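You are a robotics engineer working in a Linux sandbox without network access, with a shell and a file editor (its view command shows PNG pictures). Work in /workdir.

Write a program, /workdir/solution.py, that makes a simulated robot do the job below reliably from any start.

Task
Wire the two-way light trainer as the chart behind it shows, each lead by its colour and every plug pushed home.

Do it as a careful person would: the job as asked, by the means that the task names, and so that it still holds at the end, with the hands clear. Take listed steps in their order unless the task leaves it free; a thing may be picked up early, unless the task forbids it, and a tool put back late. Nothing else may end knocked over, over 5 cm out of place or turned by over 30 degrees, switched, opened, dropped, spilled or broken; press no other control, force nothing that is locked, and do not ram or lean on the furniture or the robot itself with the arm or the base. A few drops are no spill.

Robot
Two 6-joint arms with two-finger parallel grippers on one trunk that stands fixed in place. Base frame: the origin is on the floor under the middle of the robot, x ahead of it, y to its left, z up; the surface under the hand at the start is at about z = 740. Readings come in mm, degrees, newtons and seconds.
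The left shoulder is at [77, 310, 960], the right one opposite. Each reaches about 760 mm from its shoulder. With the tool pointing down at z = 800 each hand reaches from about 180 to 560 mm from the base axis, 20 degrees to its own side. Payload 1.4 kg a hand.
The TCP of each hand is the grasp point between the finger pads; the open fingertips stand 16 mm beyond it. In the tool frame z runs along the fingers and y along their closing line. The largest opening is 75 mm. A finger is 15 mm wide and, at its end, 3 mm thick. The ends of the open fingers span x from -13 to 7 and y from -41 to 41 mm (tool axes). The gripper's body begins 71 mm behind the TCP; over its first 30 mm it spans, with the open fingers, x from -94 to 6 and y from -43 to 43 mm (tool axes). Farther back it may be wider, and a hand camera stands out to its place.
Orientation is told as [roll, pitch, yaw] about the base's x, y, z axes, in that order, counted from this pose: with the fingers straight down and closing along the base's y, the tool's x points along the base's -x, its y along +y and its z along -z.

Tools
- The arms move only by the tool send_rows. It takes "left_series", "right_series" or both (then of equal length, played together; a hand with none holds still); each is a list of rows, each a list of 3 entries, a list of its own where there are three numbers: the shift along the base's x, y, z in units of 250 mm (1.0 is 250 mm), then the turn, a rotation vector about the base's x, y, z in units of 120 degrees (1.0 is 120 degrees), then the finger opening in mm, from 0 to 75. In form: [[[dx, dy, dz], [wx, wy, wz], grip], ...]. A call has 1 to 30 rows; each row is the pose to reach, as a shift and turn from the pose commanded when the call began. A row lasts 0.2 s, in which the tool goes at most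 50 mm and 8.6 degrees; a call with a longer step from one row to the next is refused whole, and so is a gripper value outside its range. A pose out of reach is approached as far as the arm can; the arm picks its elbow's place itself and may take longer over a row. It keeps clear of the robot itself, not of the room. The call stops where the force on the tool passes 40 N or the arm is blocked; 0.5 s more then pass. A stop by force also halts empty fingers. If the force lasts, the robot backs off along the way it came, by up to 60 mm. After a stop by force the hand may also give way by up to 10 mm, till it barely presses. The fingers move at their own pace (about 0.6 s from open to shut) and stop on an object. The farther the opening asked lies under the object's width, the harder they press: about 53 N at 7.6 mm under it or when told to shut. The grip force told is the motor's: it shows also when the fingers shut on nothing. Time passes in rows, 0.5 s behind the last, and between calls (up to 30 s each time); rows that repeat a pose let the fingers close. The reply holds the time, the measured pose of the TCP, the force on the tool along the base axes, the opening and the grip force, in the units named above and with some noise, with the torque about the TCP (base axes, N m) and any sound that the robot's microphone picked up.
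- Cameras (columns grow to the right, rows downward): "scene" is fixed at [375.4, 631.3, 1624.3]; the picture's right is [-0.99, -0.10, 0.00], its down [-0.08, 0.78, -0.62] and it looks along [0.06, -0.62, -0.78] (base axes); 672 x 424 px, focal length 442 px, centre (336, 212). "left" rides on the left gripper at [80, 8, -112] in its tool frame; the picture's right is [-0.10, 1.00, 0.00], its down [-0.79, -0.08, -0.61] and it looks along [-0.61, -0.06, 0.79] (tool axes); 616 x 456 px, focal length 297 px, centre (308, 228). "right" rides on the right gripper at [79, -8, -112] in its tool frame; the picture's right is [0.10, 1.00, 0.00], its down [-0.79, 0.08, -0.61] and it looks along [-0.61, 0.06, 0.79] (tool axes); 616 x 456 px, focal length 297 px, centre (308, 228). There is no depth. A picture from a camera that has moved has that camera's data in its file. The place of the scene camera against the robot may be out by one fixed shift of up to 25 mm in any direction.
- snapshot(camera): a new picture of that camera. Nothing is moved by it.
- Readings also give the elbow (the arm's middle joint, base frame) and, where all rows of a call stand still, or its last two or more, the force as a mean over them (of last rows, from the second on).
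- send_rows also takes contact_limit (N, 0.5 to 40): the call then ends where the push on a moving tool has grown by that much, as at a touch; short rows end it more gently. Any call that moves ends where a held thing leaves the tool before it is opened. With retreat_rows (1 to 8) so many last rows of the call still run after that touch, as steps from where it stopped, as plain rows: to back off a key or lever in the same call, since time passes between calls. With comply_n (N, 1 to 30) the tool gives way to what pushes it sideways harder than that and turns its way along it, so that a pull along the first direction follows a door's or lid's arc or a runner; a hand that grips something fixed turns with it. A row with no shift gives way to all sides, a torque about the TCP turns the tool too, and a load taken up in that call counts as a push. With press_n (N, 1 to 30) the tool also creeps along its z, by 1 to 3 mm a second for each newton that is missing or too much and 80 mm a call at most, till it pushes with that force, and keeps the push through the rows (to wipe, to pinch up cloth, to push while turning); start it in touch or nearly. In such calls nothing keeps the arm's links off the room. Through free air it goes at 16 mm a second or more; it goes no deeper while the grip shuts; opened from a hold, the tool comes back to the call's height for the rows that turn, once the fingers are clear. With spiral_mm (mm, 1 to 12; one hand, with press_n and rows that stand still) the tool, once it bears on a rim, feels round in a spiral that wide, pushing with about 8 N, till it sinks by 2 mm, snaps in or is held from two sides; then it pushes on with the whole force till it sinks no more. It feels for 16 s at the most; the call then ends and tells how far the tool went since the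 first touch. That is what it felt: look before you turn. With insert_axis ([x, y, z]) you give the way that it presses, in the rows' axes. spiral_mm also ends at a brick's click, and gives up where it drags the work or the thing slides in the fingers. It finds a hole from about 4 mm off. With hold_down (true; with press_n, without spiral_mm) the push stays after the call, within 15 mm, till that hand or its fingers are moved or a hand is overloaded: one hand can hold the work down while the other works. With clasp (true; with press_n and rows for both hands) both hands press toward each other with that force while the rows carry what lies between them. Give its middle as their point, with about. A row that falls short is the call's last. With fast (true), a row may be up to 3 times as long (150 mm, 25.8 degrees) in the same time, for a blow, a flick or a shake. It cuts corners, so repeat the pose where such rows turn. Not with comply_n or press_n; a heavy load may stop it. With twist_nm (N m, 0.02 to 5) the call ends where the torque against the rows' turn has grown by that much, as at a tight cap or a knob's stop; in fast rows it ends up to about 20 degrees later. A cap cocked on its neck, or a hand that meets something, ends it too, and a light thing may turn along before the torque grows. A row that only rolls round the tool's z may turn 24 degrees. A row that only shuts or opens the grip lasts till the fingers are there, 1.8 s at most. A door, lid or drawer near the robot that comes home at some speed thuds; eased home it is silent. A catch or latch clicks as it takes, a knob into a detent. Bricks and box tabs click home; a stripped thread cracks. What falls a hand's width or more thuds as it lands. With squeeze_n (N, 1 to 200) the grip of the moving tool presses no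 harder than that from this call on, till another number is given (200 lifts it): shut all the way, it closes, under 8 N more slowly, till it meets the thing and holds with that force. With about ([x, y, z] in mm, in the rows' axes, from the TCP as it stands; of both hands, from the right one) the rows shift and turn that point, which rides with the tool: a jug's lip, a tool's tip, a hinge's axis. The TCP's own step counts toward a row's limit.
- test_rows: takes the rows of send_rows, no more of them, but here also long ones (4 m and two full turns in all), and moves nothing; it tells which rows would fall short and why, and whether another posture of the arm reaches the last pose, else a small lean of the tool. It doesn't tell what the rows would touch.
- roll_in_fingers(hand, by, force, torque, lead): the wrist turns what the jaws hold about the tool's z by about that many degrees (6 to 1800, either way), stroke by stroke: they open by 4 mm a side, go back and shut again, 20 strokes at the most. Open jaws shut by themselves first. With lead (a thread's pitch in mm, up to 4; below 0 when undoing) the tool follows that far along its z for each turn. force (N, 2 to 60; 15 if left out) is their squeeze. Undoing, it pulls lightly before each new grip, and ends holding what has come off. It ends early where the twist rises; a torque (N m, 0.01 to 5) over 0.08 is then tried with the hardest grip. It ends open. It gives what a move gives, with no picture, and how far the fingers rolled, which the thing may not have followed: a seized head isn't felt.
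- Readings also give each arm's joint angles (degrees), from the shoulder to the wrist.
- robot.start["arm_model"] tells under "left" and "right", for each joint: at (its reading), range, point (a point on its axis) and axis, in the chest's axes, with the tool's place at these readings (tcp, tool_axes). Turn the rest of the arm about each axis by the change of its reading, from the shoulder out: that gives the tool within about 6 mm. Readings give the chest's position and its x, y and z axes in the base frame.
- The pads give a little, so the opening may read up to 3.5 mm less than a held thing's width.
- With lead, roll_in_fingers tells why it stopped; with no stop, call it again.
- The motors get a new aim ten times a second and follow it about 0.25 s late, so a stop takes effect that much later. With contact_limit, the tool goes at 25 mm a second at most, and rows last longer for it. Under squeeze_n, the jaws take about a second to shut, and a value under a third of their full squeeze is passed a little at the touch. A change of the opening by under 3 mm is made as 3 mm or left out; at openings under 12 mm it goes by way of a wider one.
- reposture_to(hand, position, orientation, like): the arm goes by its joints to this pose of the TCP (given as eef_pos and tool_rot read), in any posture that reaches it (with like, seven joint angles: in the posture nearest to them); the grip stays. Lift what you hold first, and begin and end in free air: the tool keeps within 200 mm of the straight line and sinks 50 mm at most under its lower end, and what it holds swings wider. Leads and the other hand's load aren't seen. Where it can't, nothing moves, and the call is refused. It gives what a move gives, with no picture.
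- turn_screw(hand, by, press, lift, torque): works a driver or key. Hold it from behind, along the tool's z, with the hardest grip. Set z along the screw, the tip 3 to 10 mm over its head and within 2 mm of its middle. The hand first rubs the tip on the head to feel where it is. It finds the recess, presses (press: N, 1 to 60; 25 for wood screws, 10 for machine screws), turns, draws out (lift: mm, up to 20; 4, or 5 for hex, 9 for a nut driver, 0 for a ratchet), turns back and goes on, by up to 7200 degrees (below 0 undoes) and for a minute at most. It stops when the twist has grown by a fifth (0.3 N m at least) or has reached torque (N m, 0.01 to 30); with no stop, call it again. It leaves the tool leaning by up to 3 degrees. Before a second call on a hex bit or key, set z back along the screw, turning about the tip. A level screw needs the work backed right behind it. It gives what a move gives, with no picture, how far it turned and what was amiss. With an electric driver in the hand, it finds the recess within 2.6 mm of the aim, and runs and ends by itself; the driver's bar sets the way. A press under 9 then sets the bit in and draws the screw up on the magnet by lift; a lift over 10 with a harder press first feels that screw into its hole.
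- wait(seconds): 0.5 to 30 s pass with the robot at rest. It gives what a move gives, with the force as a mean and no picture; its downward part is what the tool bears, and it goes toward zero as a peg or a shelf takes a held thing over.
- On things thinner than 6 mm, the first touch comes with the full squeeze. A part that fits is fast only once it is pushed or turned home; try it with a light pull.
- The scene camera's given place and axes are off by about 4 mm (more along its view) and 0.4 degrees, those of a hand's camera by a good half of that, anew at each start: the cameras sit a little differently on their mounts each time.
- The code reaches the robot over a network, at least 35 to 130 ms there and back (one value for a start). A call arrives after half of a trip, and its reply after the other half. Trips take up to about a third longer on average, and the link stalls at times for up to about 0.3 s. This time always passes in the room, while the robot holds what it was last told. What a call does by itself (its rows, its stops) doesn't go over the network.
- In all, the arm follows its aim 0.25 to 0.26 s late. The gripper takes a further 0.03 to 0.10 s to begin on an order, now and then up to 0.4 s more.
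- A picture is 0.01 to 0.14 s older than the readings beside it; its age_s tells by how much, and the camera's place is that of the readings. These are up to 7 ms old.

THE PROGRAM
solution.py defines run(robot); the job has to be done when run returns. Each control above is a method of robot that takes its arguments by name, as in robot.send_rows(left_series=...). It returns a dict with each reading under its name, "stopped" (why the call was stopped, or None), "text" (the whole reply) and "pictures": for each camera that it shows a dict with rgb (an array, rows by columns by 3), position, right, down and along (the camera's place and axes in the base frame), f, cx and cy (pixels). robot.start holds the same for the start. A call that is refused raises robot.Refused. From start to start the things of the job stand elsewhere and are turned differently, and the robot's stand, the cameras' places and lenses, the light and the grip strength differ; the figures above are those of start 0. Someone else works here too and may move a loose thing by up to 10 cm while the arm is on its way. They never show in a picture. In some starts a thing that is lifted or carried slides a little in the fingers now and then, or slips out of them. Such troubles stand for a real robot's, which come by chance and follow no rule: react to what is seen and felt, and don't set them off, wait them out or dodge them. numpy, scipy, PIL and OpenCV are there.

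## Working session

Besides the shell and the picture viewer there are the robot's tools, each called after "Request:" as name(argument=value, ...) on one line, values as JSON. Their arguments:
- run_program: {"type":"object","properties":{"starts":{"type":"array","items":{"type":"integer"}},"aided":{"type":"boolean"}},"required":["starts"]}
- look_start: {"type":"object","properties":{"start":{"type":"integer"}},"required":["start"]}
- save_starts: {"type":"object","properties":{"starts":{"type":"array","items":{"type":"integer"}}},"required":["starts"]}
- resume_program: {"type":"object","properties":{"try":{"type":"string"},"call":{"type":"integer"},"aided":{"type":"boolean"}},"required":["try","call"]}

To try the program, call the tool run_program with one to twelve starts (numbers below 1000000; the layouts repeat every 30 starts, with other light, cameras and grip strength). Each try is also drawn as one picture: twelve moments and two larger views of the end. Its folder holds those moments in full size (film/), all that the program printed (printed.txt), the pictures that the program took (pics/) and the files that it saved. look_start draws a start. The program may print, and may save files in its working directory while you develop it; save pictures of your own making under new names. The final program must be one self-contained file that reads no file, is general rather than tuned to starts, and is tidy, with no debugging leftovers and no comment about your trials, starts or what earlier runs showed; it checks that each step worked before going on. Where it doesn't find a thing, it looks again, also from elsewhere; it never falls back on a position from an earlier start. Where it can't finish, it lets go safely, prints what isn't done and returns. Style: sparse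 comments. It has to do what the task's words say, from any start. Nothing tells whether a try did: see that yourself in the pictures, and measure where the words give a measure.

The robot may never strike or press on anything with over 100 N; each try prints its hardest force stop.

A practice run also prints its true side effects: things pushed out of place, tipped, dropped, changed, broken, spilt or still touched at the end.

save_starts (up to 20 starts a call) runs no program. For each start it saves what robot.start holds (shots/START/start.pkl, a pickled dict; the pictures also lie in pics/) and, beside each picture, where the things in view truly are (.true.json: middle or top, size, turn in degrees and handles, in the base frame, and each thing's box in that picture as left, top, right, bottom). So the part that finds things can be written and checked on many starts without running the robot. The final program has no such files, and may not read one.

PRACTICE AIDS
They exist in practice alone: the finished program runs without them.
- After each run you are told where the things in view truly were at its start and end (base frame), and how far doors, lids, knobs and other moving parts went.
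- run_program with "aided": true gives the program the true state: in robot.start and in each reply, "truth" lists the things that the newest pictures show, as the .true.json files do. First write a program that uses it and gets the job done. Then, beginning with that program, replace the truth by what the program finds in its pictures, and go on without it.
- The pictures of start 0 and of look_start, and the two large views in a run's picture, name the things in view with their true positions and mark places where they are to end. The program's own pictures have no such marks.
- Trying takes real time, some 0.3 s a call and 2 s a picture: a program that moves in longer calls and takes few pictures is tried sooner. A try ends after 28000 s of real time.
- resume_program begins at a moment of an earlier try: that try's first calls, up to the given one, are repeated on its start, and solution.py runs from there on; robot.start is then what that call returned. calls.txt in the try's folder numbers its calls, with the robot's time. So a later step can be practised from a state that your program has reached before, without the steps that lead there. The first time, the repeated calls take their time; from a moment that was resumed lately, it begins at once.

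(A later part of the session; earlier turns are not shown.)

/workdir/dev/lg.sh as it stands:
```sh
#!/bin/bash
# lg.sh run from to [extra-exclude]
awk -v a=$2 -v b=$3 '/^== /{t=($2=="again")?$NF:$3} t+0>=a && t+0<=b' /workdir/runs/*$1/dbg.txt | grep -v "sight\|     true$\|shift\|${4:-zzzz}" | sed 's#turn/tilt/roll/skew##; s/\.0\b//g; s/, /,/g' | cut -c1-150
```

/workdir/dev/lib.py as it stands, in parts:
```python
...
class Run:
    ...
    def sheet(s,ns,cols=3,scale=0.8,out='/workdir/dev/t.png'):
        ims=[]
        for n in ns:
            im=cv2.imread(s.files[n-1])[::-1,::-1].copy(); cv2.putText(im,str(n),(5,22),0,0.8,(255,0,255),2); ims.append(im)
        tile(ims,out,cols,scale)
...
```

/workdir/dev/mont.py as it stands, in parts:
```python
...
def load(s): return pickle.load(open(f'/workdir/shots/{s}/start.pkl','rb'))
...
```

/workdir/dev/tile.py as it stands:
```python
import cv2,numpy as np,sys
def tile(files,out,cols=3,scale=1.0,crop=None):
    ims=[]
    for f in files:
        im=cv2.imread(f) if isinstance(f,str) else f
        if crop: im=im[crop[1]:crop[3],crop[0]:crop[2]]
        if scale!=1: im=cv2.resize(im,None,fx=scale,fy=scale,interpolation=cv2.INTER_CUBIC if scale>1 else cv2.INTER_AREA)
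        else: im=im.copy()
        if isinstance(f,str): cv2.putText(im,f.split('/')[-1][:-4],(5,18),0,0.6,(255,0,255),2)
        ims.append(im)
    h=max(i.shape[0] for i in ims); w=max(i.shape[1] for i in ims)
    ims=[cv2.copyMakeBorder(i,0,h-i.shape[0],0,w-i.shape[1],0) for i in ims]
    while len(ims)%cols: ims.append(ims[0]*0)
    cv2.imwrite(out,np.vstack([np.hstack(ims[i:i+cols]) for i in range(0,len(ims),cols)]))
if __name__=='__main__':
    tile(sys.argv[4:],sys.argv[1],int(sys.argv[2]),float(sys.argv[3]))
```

```bash
cd /workdir/dev && cat t_tr.py; cat lib.py | head -80; ./lg.sh 025_start29 0 400 "crept\|push\|eased\|hold\|met\|tried\|seen"
```

```text
from lib import *
r=Run(sys.argv[1]); a,b=float(sys.argv[2]),float(sys.argv[3]); last={}
for n,e in r.snaps.items():
    if a<=e['clock']<=b:
        T=Pose(e['place'][:3],rot_z(e['place'][3])).inv(); out=''
        for c in sys.argv[4:]:
            g=sorted(tuple(np.round(T(np.array(t['centre'],float))/5).astype(int)*5) for t in e['truth'] or [] if t['name']==c+' plug')
            if g and (c not in last or len(g)!=len(last[c]) or np.abs(np.array(g)-last[c]).max()>10): out+=f' {c} '+str([[int(v) for v in x] for x in g]).replace(' ',''); last[c]=np.array(g)
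        if out: print(n,e['by'],round(e['clock']),out)
import json,sys,os,glob
PARTS=[p for p in sorted(os.listdir('/workdir/dev')) if p[0]=='p' and p[1].isdigit() and p.endswith('.py')]
for _p in PARTS: exec(compile(open('/workdir/dev/'+_p).read(),'/workdir/dev/'+_p,'exec'))
np.set_printoptions(precision=1,suppress=True,linewidth=170)
def dbg(*a): pass
class Run:
    def __init__(s,name):
        s.dir=glob.glob(f'/workdir/runs/*{name}')[-1]
        s.log,s.start=pickle.load(open(s.dir+'/log.pkl','rb'))
        s.snaps={e['n']:e for t,e in s.log if t=='snap'}
        s.files=sorted((f for f in glob.glob(s.dir+'/pics/*.png') if not f.split('/')[-1].startswith('000') and 'scene' not in f),key=lambda f:int(f.split('/')[-1].split('_')[0]))
        s.arms={x:Arm(s.start,x) for x in SIDES}
    def view(s,n,final=False):
        import copy
        e=s.snaps[n]; a=copy.copy(s.arms[e['side']]); a.errors=e['errors']; a.mount_shift=e['shift']; a.opening=e['opening']; a.q=e['q']
        v=View(a,{**e['picture'],'rgb':cv2.imread(s.files[n-1])[...,::-1].copy()}); v.truth=e['truth']; v.n=n; v.entry=e
        v.trainer=Pose(e['place'][:3],rot_z(e['place'][3])); return v
    def sheet(s,ns,cols=3,scale=0.8,out='/workdir/dev/t.png'):
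        ims=[]
        for n in ns:
            im=cv2.imread(s.files[n-1])[::-1,::-1].copy(); cv2.putText(im,str(n),(5,22),0,0.8,(255,0,255),2); ims.append(im)
        tile(ims,out,cols,scale)
def zoomed(v,cam,centre,half=60,z=5):
    u,w=cam.project(np.array(centre,float))
    M=np.array([[z,0,(half-u)*z],[0,z,(half-w)*z]])
    im=cv2.warpAffine(np.ascontiguousarray(v.rgb[...,::-1]),M,(2*half*z,2*half*z),flags=cv2.INTER_CUBIC)
    return im,Camera(cam.pose,cam.f*z,cam.centre*z+M[:,2])
def outline(im,cam,solids,pose,col):
    for s in solids: cv2.polylines(im,[cv2.convexHull((cam.project(pose(s))*16).astype(np.int32))],True,col,1,cv2.LINE_AA,4)
from tile import tile
calibrated left [450.3,22.5,780.2,-1] [-0,0,0.7,3,-1.5,2.2,0,0,-0.1,-0,-0.1]
calibrated right [462.5,39.4,780,1.7] [2,-0.2,0.6,-1.2,2.1,0.7,0.2,0.2,0,-0.3,0]
  scan 11 green 0.72/0.00@[-153,66,-79]
  scan 11 blue 0.71/0.00@[-40,-201,88] 0.70/0.00@[-89,-200,92] true [-87,-204,89] [-37,-207,87]
  scan 11 brown true [98,354,-102] [52,363,-102]
  scan 11 black true [49,-378,75] [94,-389,75]
  scan 11 grey true [-92,253,-90] [-160,264,-97]
  scan 11 orange 0.84/0.23@[-56,-258,88] 0.83/0.34@[-101,-267,86] true [-101,-270,84] [-55,-264,86]
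  scan 12 green 0.76/0.00@[-147,68,-79] 0.71/0.00@[-104,86,-81]
  scan 12 blue true [-87,-204,89] [-37,-207,87]
  scan 12 brown true [98,354,-102] [52,363,-102]
  scan 12 black true [49,-378,75] [94,-389,75]
  scan 12 grey 0.57/0.00@[-104,258,-88] true [-92,253,-90] [-160,264,-97]
  scan 12 orange true [-101,-270,84] [-55,-264,86]
  scan 13 green
  scan 13 blue 0.69/0.00@[-43,-202,89] 0.68/0.00@[-91,-200,90] true [-87,-204,89] [-37,-207,87]
  scan 13 brown true [98,354,-102] [52,363,-102]
  scan 13 black true [49,-378,75] [94,-389,75]
  scan 13 grey true [-92,253,-90] [-160,264,-97]
  scan 13 orange 0.83/0.14@[-58,-258,89] 0.83/0.34@[-103,-266,86] true [-101,-270,84] [-55,-264,86]
  !! lag [-0.1,1.9,-3.4,2,-0.4,-0.4] q [-4.9,55,41.4,73.5,87.5,-5] F [-5,0.8,-2.7]
  scan 14 green
  scan 14 blue true [-87,-204,89] [-37,-207,87]
  scan 14 brown true [98,354,-102] [52,363,-102]
  scan 14 black 0.72/0.00@[50,-372,77] 0.71/0.00@[94,-382,78] 0.32/0.02@[172,-538,165] true [49,-378,75] [94,-389,75]
  scan 14 grey true [-92,253,-90] [-160,264,-97]
  scan 14 orange true [-101,-270,84] [-55,-264,86]
  scan 15 green
  scan 15 blue true [-87,-204,89] [-37,-207,87]
  scan 15 brown 0.31/0.00@[78,368,-100] true [98,354,-102] [52,363,-102]
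  scan 15 black true [49,-378,75] [94,-389,75]
  scan 15 grey 0.54/0.00@[-107,260,-87] 0.38/0.00@[-177,270,-97] true [-92,253,-90] [-160,264,-97]
  scan 15 orange true [-101,-270,84] [-55,-264,86]
  scan 16 green
  scan 16 blue true [-87,-204,89] [-37,-207,87]
  scan 16 brown 0.76/0.00@[85,381,-98] 0.75/0.00@[39,387,-99] true [98,354,-102] [52,363,-102]
  scan 16 black true [49,-378,75] [94,-389,75]
  scan 16 grey true [-92,253,-90] [-160,264,-97]
  scan 16 orange 0.45/0.00@[85,381,-99] 0.35/0.00@[39,388,-100] true [-101,-270,84] [-55,-264,86]
crossings ('orange','blue') ('grey','green')
== grey 53.9 []
  scan 17 grey 0.59/0.56@[-176,269,-95] 0.58/0.00@[-107,260,-88] true [-92,253,-90] [-160,264,-97]
 plan grey 5 left 0.4 0.4 0 [-107.4,259.7] -87.5  0 34 0 0 True
  scan 18 grey 0.57/0.07@[-108,263,-89] true [-92,253,-90] [-160,264,-97]
  touch [-0.6,-1.5,-2.5] gap -2.5 F [-1.1,1,8.4]
  scan 19 grey 0.51/0.19@[-111,258,-89] true [-95,252,-90] [-159,263,-97]
  touch [0.3,0.5,-1.3] gap -1.4 F [-2.8,1.1,9.5]
  grip 11
  lifted 20 11 stray [0,0,0]
  landing 0.6 [-126,-149] -87.8
  !! 80.6 None thud,thud,thud
== again 5 left -46 10.5 30 131.7
  !! 146.8 None snap
== grey 155.8 [5]
  scan 24 grey 0.57/0.14@[-109,-192,-67] true [-108,-197,-71]
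 plan grey 7 left 0.4 0.4 4.300000190734863 [-109.1,-191.7] -66.8  0 34 0 0 True
  scan 25 grey 0.65/0.13@[-107,-195,-69] true [-108,-197,-71]
  touch [3.3,-0.4,2.1] gap 2.1 F [-1.1,3.7,9.9]
  grip 11
  lifted 26 11 stray [0,0,0]
== again 7 right -46 10.3 30 215.5
  !! 234.2 None snap
== orange 243.5 [5,7]
  scan 32 orange 0.82/0.32@[-59,-257,88] 0.81/0.33@[-104,-265,86] true [-102,-271,84] [-55,-264,86]
 plan orange 8 right 0.4 0.4 16.799999237060547 [-59,-257.1] 88.3  0 34 0 0 True
  scan 33 orange 0.77/0.40@[-56,-262,88] true [-102,-271,84] [-55,-264,86]
  touch [1.2,0.6,-0.1] gap -0.3 F [-2.7,-2.1,7.4]
  grip 10.8
  lifted 34 10.8 stray [0,0]
  landing 1.8 [-126,-275] -87.8
  !! 318.6 None snap
== orange 327.8 [5,7,8]
  scan 37 orange 0.81/0.00@[-142,-241,-81] true [-135,-260,115]
 plan orange 9 left 0.4 0.4 0 [-142.3,-241.5] -81.3  0 34 0 0 True
  scan 38 orange 0.81/0.00@[-140,-240,-82] true [-135,-260,115]
  touch [-1,-1.5,0.1] gap 0.1 F [-1,4.3,6.2]
  grip 11
  lifted 39 11 stray [0,0]
  !! 367.4 None snap
== green 376.7 [5,7,8,9]
  scan 41 green true [-422,139,35] [-206,92,37]
  scan 42 green
  scan 43 green
  scan 44 green
  scan 45 green
  scan 46 green
  scan 47 green
 tug 500
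  SETBACK no plug within reach was found
== blue 399.6 [5,7,8,9]
  scan 48 blue 0.73/0.00@[-40,-200,88] 0.73/0.00@[-84,-199,88] true [-81,-204,86] [-37,-206,87]
 plan blue 10 right 7.9 7.9 0 [-39.6,-200.1] 88.4  0 34 -8 -10 True
  scan 49 blue 0.68/0.01@[-38,-202,87] true [-81,-204,86] [-37,-206,87]
  touch [0.7,2.1,-2.4] gap -2.4 F [-2,-1.5,6.9]
  grip 11
  lifted 50 11 stray [0,0]
  !! 449.9 None snap
```

```bash
cd /workdir/dev && python3 t_tr.py 025_start29 0 400 green grey
```

```text
1 calibrate 4  grey [[-195,300,-35],[-125,290,-35]]
2 calibrate 6  grey [[-170,265,-35],[-100,260,-35]]
7 calibrate 23  grey [[-160,255,-35],[-95,245,-35]]
8 calibrate 26  green [[-140,55,-35],[-100,70,-35]]
20 lift 77  grey [[-160,255,-35],[-95,245,5]]
21 insert 108  grey [[-105,-205,-35],[-35,15,0]]
22 press_again 133  grey [[-105,-205,-35],[-5,15,0]]
26 lift 180  grey [[-110,-195,-10],[0,15,0]]
27 insert 188  grey [[-35,-70,0],[0,15,0]]
28 press_again 224  grey [[-5,-75,0],[0,15,0]]
41 inspect 379  green [[-415,145,-725],[-200,95,-775]]
```

```bash
cd /workdir/dev && cat t_top.py; python3 t_top.py 025_start29:l; ls /workdir/runs/*025_start29/ /workdir/runs/*025_start29/film
```

```text
from t_map2 import *
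def top(r,ns,x0,x1,y0,y1,k=1.6):
    y,x=np.meshgrid(np.arange(y1,y0,-1/k),np.arange(x1,x0,-1/k))
    best=np.full(x.shape,1e9); out=np.zeros(x.shape+(3,),np.uint8)
    for n in ns:
        v=r.view(n); p=v.trainer(np.stack([x,y,0*x-38],-1).reshape(-1,3)).reshape(x.shape+(3,))
        im,fr=v.camera.sample([v.rgb,v.free],p); d=norm(p-v.camera.pose.p)+1e9*(fr<0.99)
        m=d<best; out[m]=im[m]; best=np.minimum(best,d)
    return out[...,::-1].copy()
if __name__=='__main__':
    ims=[]
    for s in sys.argv[1:]:
        name,side=s.split(':'); r=Run(name)
        ns=[n for n,e in r.snaps.items() if e['by']=='inspect'][:6]
        im=top(r,ns,-200,130,*((130,520) if side=='l' else (-520,-130)),k=1.3)
        cv2.putText(im,s,(5,20),0,0.6,(255,0,255),2); ims.append(im)
    tile(ims,'t.png',3,1.0)
/workdir/runs/025_start29/:
calls.txt
dbg.txt
film
film.png
log.pkl
pics
printed.txt
solution.py

/workdir/runs/025_start29/film:
00_0s.png
01_39s.png
02_81s.png
03_133s.png
04_190s.png
05_268s.png
06_371s.png
07_515s.png
08_670s.png
09_825s.png
10_968s.png
11_1103s.png
```

View /workdir/dev/t.png

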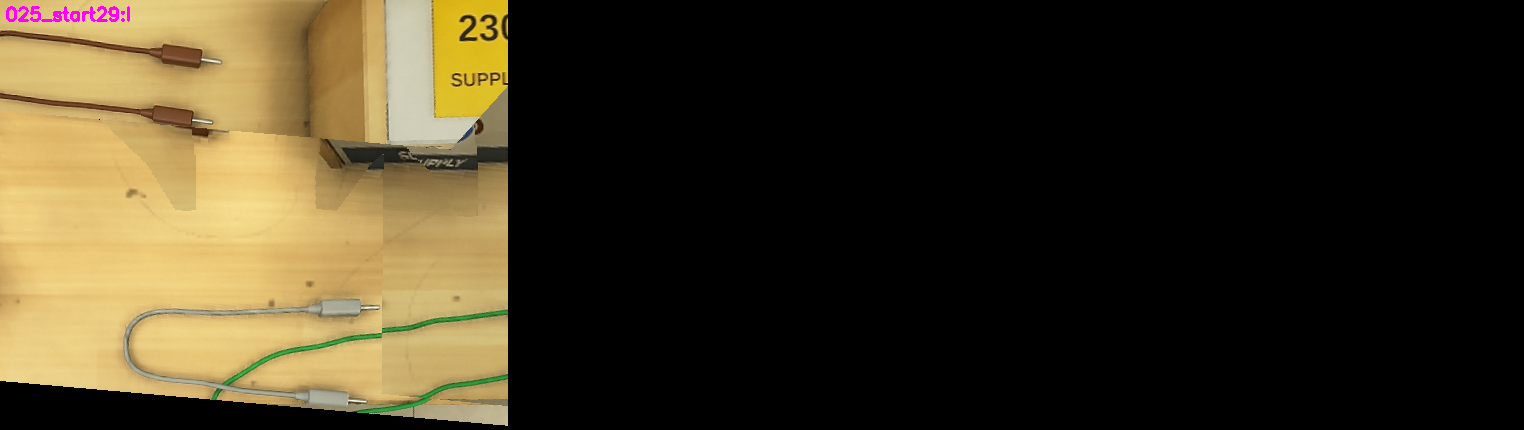

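```bash
cd /workdir/dev && python3 -c "
import cv2,glob
from tile import tile
d=glob.glob('/workdir/runs/*025_start29')[0]
ims=[cv2.imread(d+'/film/'+f) for f in ('00_0s.png','01_39s.png','02_81s.png')]
print(ims[0].shape)
ims.append(cv2.imread(d+'/pics/000_scene.png'))
tile(ims,'t.png',2,1.0)
"; python3 -c "
from lib import *
Run('025_start29').sheet([12,15,17,18,19,20],3,0.8,'/workdir/dev/t2.png')"
```

```text
(400, 640, 3)
```

View /workdir/dev/t.png

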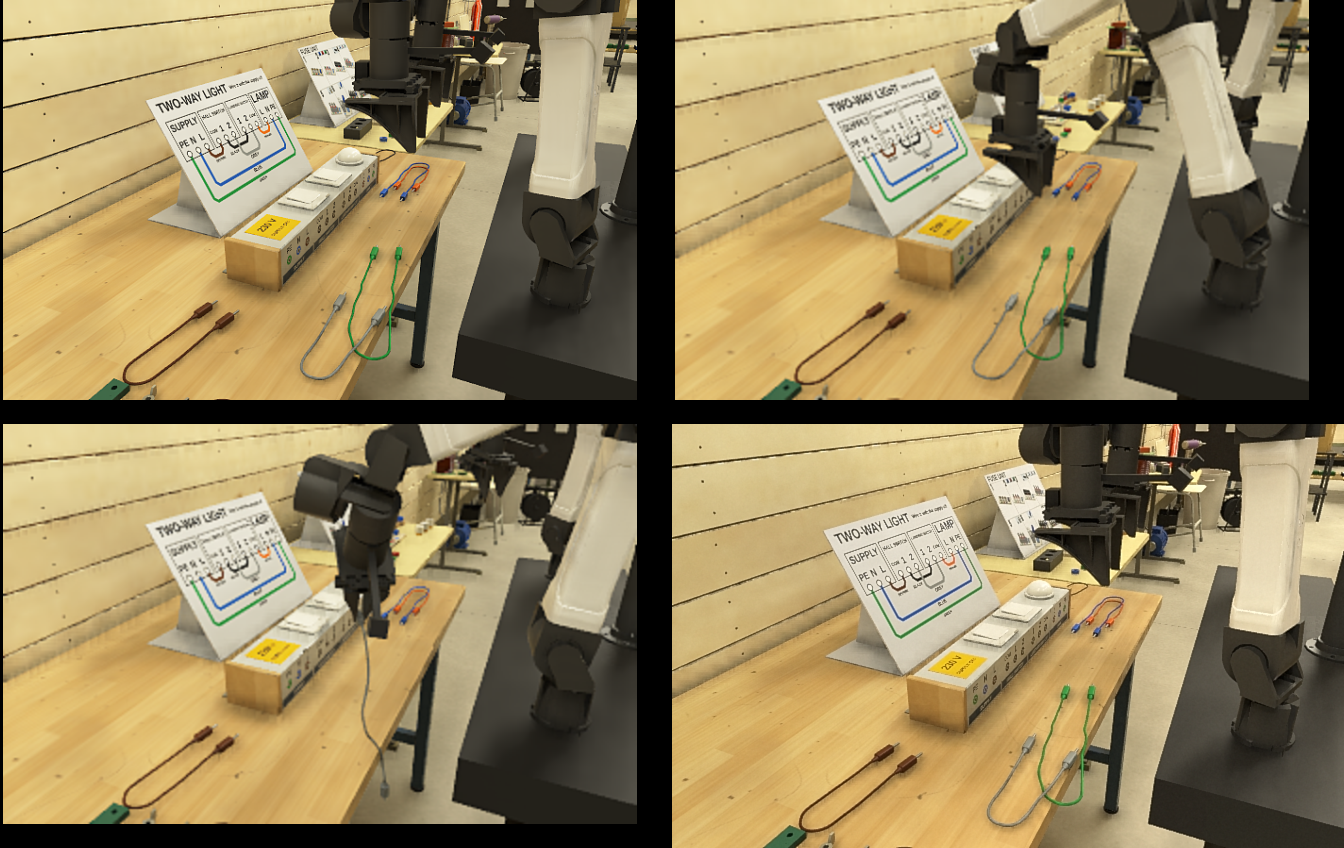

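View /workdir/dev/t2.png

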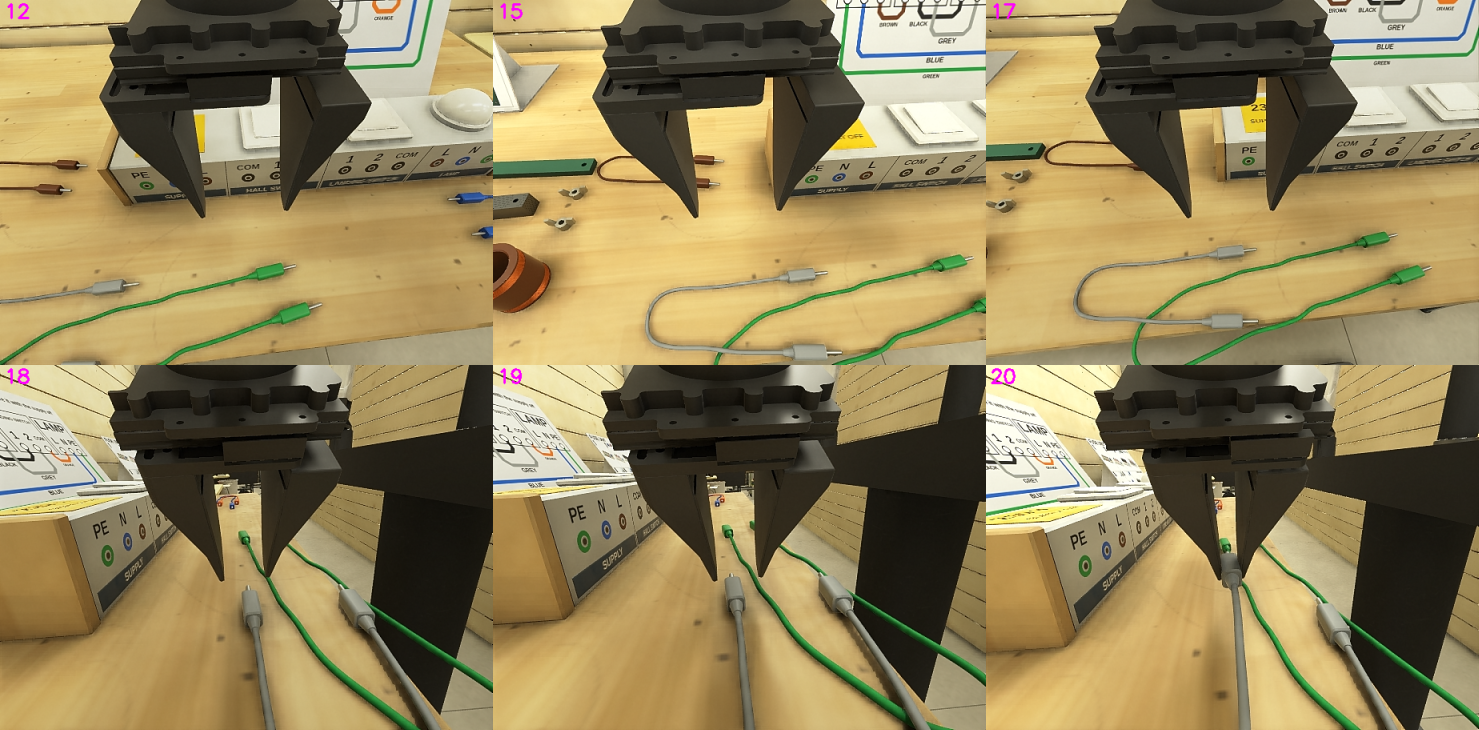

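```bash
cd /workdir/dev && ls /workdir/shots | tr '\n' ' '; ls t_*.py | tr '\n' ' '; ls /workdir/runs | grep "start29\|start14\|start13\|start17" | tr '\n' ' '; python3 - <<'E'
import json,glob,numpy as np
from lib import *
for s in range(30):
    T={}
    for f in glob.glob(f'/workdir/shots/{s}/pics/*.true.json'):
        d=json.load(open(f)); d=d if isinstance(d,list) else d.get('things',d)
        for t in d:
            T[(t['name'],tuple(np.round(t.get('centre',t.get('top',[0,0,0])))))]=t
    if s==0: print({k[0] for k in T})
    tr=[t for k,t in T.items() if 'trainer' in k[0]]
    if s==0: print(tr[0])
E
```

```text
0 1 10 11 12 13 14 15 16 17 18 19 2 20 21 22 23 24 25 26 27 28 29 3 30 31 32 33 34 35 36 37 38 39 4 5 6 7 8 9 t_17.py t_all.py t_cal.py t_depth.py t_depth2.py t_dirt.py t_fold.py t_gap.py t_hand.py t_ik.py t_lay.py t_map.py t_map2.py t_miss.py t_peck.py t_plan.py t_plan2.py t_plan3.py t_plug.py t_press.py t_reach.py t_seat.py t_top.py t_touch.py t_tr.py t_trace.py t_x.py 015_start14 015_start17 017_start14 018_start14 020_start17 021_start17 022_start17 023_start14 023_start17 024_start13 024_start17 025_start13 025_start14 025_start17 025_start29 {'green patch lead', 'black plug', 'brown patch lead', 'brown plug', 'blue plug', 'grey plug', 'black patch lead', 'orange patch lead', 'grey patch lead', 'orange plug', 'blue patch lead'}Traceback (most recent call last):
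  File "<stdin>", line 11, in <module>
IndexError: list index out of range
```

```bash
cd /workdir/dev && cat t_lay.py | head -30; python3 -c "
import cv2
ims=[]
from tile import tile
for s in range(15):
    im=cv2.imread(f'/workdir/shots/{s}/pics/000_scene.png'); cv2.putText(im,str(s),(5,40),0,1.4,(255,0,255),3); ims.append(im)
tile(ims,'t.png',4,0.58)
ims=[]
for s in range(15,30):
    im=cv2.imread(f'/workdir/shots/{s}/pics/000_scene.png'); cv2.putText(im,str(s),(5,40),0,1.4,(255,0,255),3); ims.append(im)
tile(ims,'t2.png',4,0.58)
"
```

```text
from t_map2 import *
ims=[]
for s in sys.argv[1:]:
    r=Run(s)
    n=[n for n,e in r.snaps.items() if e['by']=='inspect'][5]
    im=mapim(r,n)[0][-250:]
    cv2.putText(im,s,(5,20),0,0.6,(255,0,255),2)
    ims.append(im)
cv2.imwrite('t.png',np.vstack(ims))
```

View /workdir/dev/t.png

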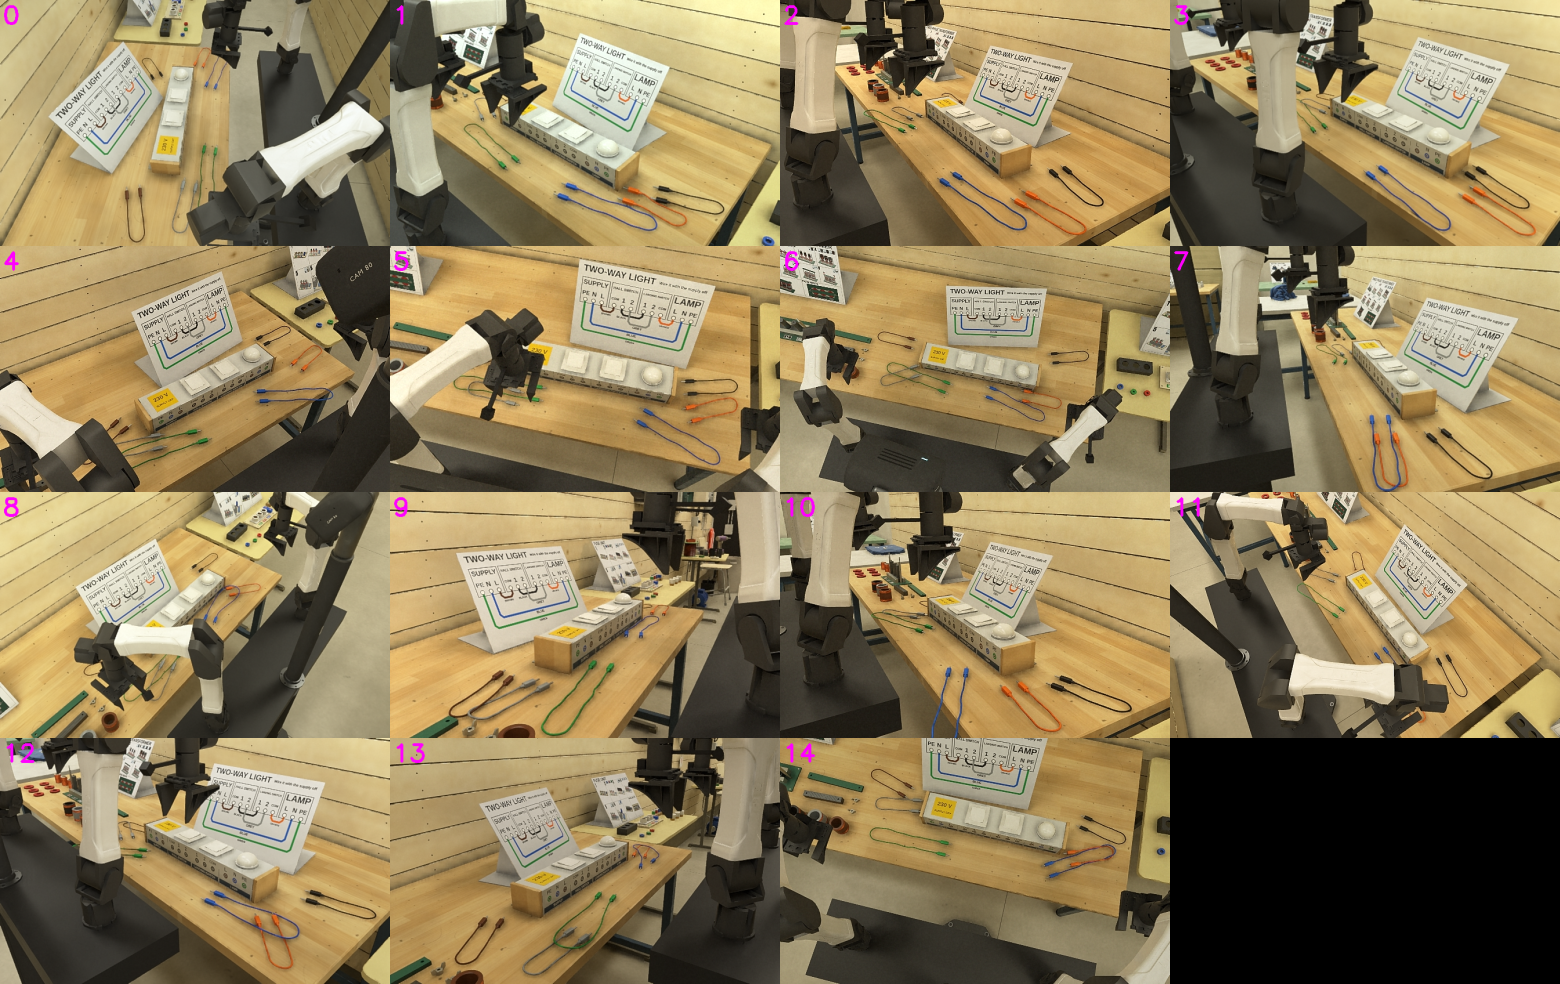

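View /workdir/dev/t2.png

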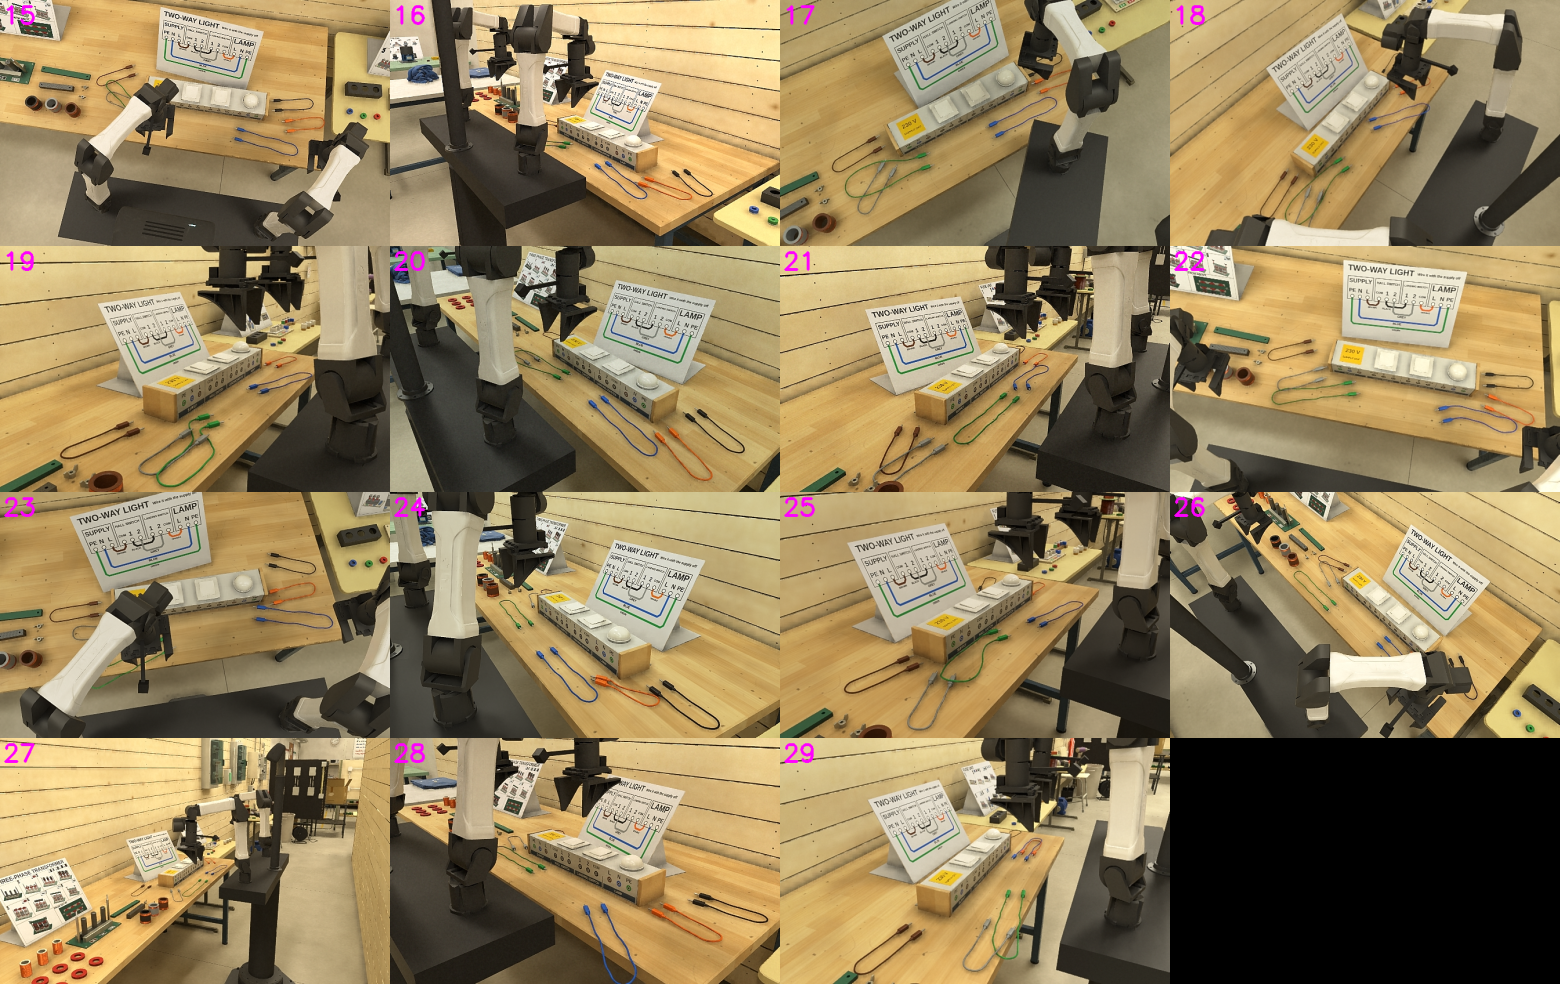

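```bash
cd /workdir/dev && python3 t_tr.py 025_start14 0 520 blue orange; ./lg.sh 025_start14 290 402 "crept\|push\|eased\|hold\|met\|tried\|seen\|scan"; ./lg.sh 025_start14 485 500 "crept"
```

```text
1 calibrate 3  blue [[-95,-265,-35],[-55,-240,-35]] orange [[-35,-335,-35],[10,-315,-35]]
20 inspect 85  blue [[-100,-315,-35],[-55,-265,-35]] orange [[-95,-400,-35],[-15,-365,-35]]
22 lift 98  orange [[-95,-400,-35],[-15,-365,-5]]
23 insert 127  blue [[-55,-265,-35],[-40,-175,-20]] orange [[-90,25,-35],[-45,-160,5]]
24 press_again 153  orange [[-90,25,-35],[-15,-160,0]]
26 inspect 175  blue [[-55,-265,-35],[-40,-190,-20]]
28 lift 186  orange [[-90,15,0],[-15,-165,0]]
29 insert 193  orange [[-50,-105,5],[-15,-165,0]]
30 press_again 226  orange [[-20,-110,0],[-15,-165,0]]
32 inspect 250  orange [[-15,-165,0],[-10,-110,0]]
38 lift 311  blue [[-55,-265,0],[-35,-195,-20]]
39 inspect 337  blue [[-135,-230,-35],[-40,-180,-5]]
41 lift 350  blue [[-135,-230,5],[-40,-180,0]]
42 insert 358  blue [[-45,-200,5],[-40,-180,0]]
43 press_again 383  blue [[-40,-175,0],[-20,-200,0]]
== blue 294.8 [0,8,9]
 plan blue 10 right 33.5 8.5 0 [-35.7,-259] 161.7  180 42 0 0 False
  touch [-2.3,1.2,-2.4] gap -2.4 F [-5,0.6,6.9]
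  grip 11.2
  lifted 38 10.9 stray [0,0]
  rest 1.7 [-128,-198,-80]
== blue 332.9 [0,8,9]
 plan blue 10 right 9.5 9.5 5.900000095367432 [-127.6,-212.7] -110.3  0 25 0 20 True
  touch [-1.4,1.3,-1.3] gap -1.3 F [0.2,0.7,6.7]
  grip 11.2
  lifted 41 10.9 stray [0,0]
== again 10 right -46 12.4 30 381.7
  !! 393.4 None snap
== blue 485.4 [0,8,9,10,11]
  scan 52 blue
  scan 53 blue
  scan 54 blue
  !! lag [0,-1.8,4,-1.9,0.7,0.4] q [45.3,63.7,25.8,84.8,94.3,34.3] F [-1.6,-2.7,-0.9]
  scan 55 blue
  scan 56 blue
  scan 57 blue
 tug 500
  SETBACK no plug within reach was found
```

```bash
cd /workdir/dev && python3 t_tr.py 025_start13 380 900 green; ./lg.sh 025_start13 385 466 "crept\|push\|eased\|hold\|met\|tried\|seen"; ./lg.sh 025_start13 547 745 "crept\|push\|eased\|hold\|met\|tried\|seen"
```

```text
42 inspect 388  green [[-75,215,-35],[-35,40,-25]]
44 lift 401  green [[-75,205,0],[-40,45,-35]]
45 insert 411  green [[-45,65,-35],[-35,235,0]]
46 peck 420  green [[-45,65,-35],[-20,235,0]]
49 inspect 472  green [[-10,235,0]]
50 grasp 477  green [[-45,65,-35],[-10,235,0]]
57 inspect 574  green [[-10,235,0]]
58 grasp 579  green [[-25,65,-35],[-10,235,0]]
59 lift 588  green [[-25,80,0],[-10,235,0]]
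60 inspect 618  green [[-70,15,-35],[-10,235,0]]
64 lift 643  green [[-75,30,-5],[-10,235,0]]
66 grasp 660  green [[-85,35,-30],[-10,235,0]]
68 insert 675  green [[-10,235,0]]
96 grasp 848  green [[-80,50,-35],[-10,235,0]]
== green 385.3 [5,7,8,9]
  scan 42 green 0.73/0.03@[-32,34,-137] 0.72/0.00@[-69,212,-135] true [-78,209,46] [-42,37,32]
 plan green 0 left 16 16 0 [-68.6,212] -134.6  0 25 0 30 True
  scan 43 green 0.69/0.00@[-68,211,-134] true [-78,209,46] [-42,37,32]
  touch [-0,-0.1,-1.1] gap -1.1 F [-0.5,1.6,6.5]
  grip 11.5
  lifted 44 11.1 stray [0,0]
== again 0 left -46 9 30 445.7
  !! 457.6 None snap
== green 547.3 [0,1,5,7,8,9]
  scan 55 green 0.78/0.00@[-41,57,-117] true [-53,62,-18]
 plan green 11 left 45.4 20.4 0 [-40.8,56.9] -116.5  0 25 16 20 False
  scan 56 green 0.47/0.00@[-47,45,-114] true [-53,62,-18]
  touch [1.6,0.4,4.3] gap 3.9 F [-4.3,3.7,9.1]
  grip 0
  SETBACK the fingers are empty
== green 570.5 [0,1,5,7,8,9]
  scan 57 green 0.75/0.00@[-27,65,-100]
 plan green 11 left 43 31 0 [-26.7,65.3] -100.1  0 34 16 30 True
  scan 58 green 0.58/0.09@[-21,59,-107] true [-32,68,-3]
  touch [-0.7,-0,0.4] gap -0.3 F [-3.6,2.8,8.3]
  grip 11.1
  lifted 59 11.1 stray [0,0]
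  !! caught [3.8,0.3,-0.1,-0.7,-6.8,3.3] F [3,7,-1.2]
  setback with plug: a lead is caught
  rest 2.3 [-92,-18,0]
  !! lag [0.7,0.9,0.2,-0.6,-3.2,1] q [43.8,39.4,102.5,11.3,115.8,36.2] F [1.6,2.4,1.1]
  !! lag [0.8,0.8,0.4,-1.1,-3.9,0.7] q [43.9,39.8,101.9,11.9,115.7,36.7] F [0.4,3.5,0.6]
  SETBACK a lead is caught
== green 616.1 [0,1,5,7,8,9]
  scan 60 green 0.50/0.00@[-83,5,-10] true [-78,11,13]
 plan green 11 right 2.9 2.9 13 [-83.1,5] -9.7  0 34 0 0 True
  scan 61 green true [-78,11,13]
  SETBACK the lead is not where it was
== green 629.4 [0,1,5,7,8,9]
  scan 62 green 0.52/0.00@[-80,3,-10] true [-78,11,13]
 plan green 11 right 19.7 19.7 9.800000190734863 [-79.9,2.7] -9.7  0 34 0 20 True
  scan 63 green 0.36/0.01@[-74,8,-15] true [-78,11,13]
  touch [0.3,1.6,1.7] gap 1.7 F [-3.9,-0.4,8.9]
  grip 11.1
  lifted 64 11.1 stray [0,0]
  !! caught [-0.1,-4,-0.4,3.3,-0.3,-1.2] F [6.7,4.5,-9.1]
  setback with plug: a lead is caught
  rest 3.8 [-104,-18,-20]
  !! caught [-0.1,-1.9,1.1,6.8,1.2,-1.2] F [6.9,4.9,-4.7]
  SETBACK a lead is caught
== blue 652.9 [0,1,5,7,8,9]
  scan 65 blue 0.74/0.00@[-109,-192,-49] true [-85,-184,-138]
 plan blue 10 right 0.4 0.4 0 [-108.7,-192.4] -48.5  0 34 0 0 True
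  scan 66 blue 0.73/0.00@[-106,-193,-49] true [-85,-184,-138]
  touch [-1,-0.4,-0.3] gap -0.3 F [-2.6,0.3,6.8]
  grip 11.1
  lifted 67 11.1 stray [0,0]
  !! 691.7 None snap
== green 701.1 [0,1,5,7,8,9,10]
  scan 69 green
  scan 70 green
  scan 71 green
  scan 72 green
  scan 73 green
  !! lag [-0.4,2.2,-3.4,1.5,0.2,-0.5] q [-3,56.8,37.6,71.9,91,-3.6] F [-4.7,1.2,-1.5]
  scan 74 green
 tug 51.4 left [-86.4,74.5] [-151.2,-37.9] [-115.6,3.7] 49.4
  touch [-1.1,-0.1,-1.7] gap 0.2 F [-0.1,-0.1,8]
  grip 0
  SETBACK the fingers are empty
== green 744 [0,1,5,7,8,9,10]
  scan 76 green
  scan 77 green
  scan 78 green
  scan 79 green
  scan 80 green
  scan 81 green
 tug 68 left [-38.4,88.3] [-68.8,-124.3] [-80.6,-7.4] 100.1
  touch [-0.8,-0.5,-1.9] gap 0.1 F [-3.8,-0.6,5.1]
  grip 0
  SETBACK the fingers are empty
```

```bash
cd /workdir/dev && python3 -c "
from lib import *
Run('025_start13').sheet([12,21,30,42,44,55,59,60,69],3,0.8,'/workdir/dev/t.png')
Run('025_start14').sheet([19,20,22,23,26,37,39,43,52],3,0.8,'/workdir/dev/t2.png')"
```

```text
(no output)
```

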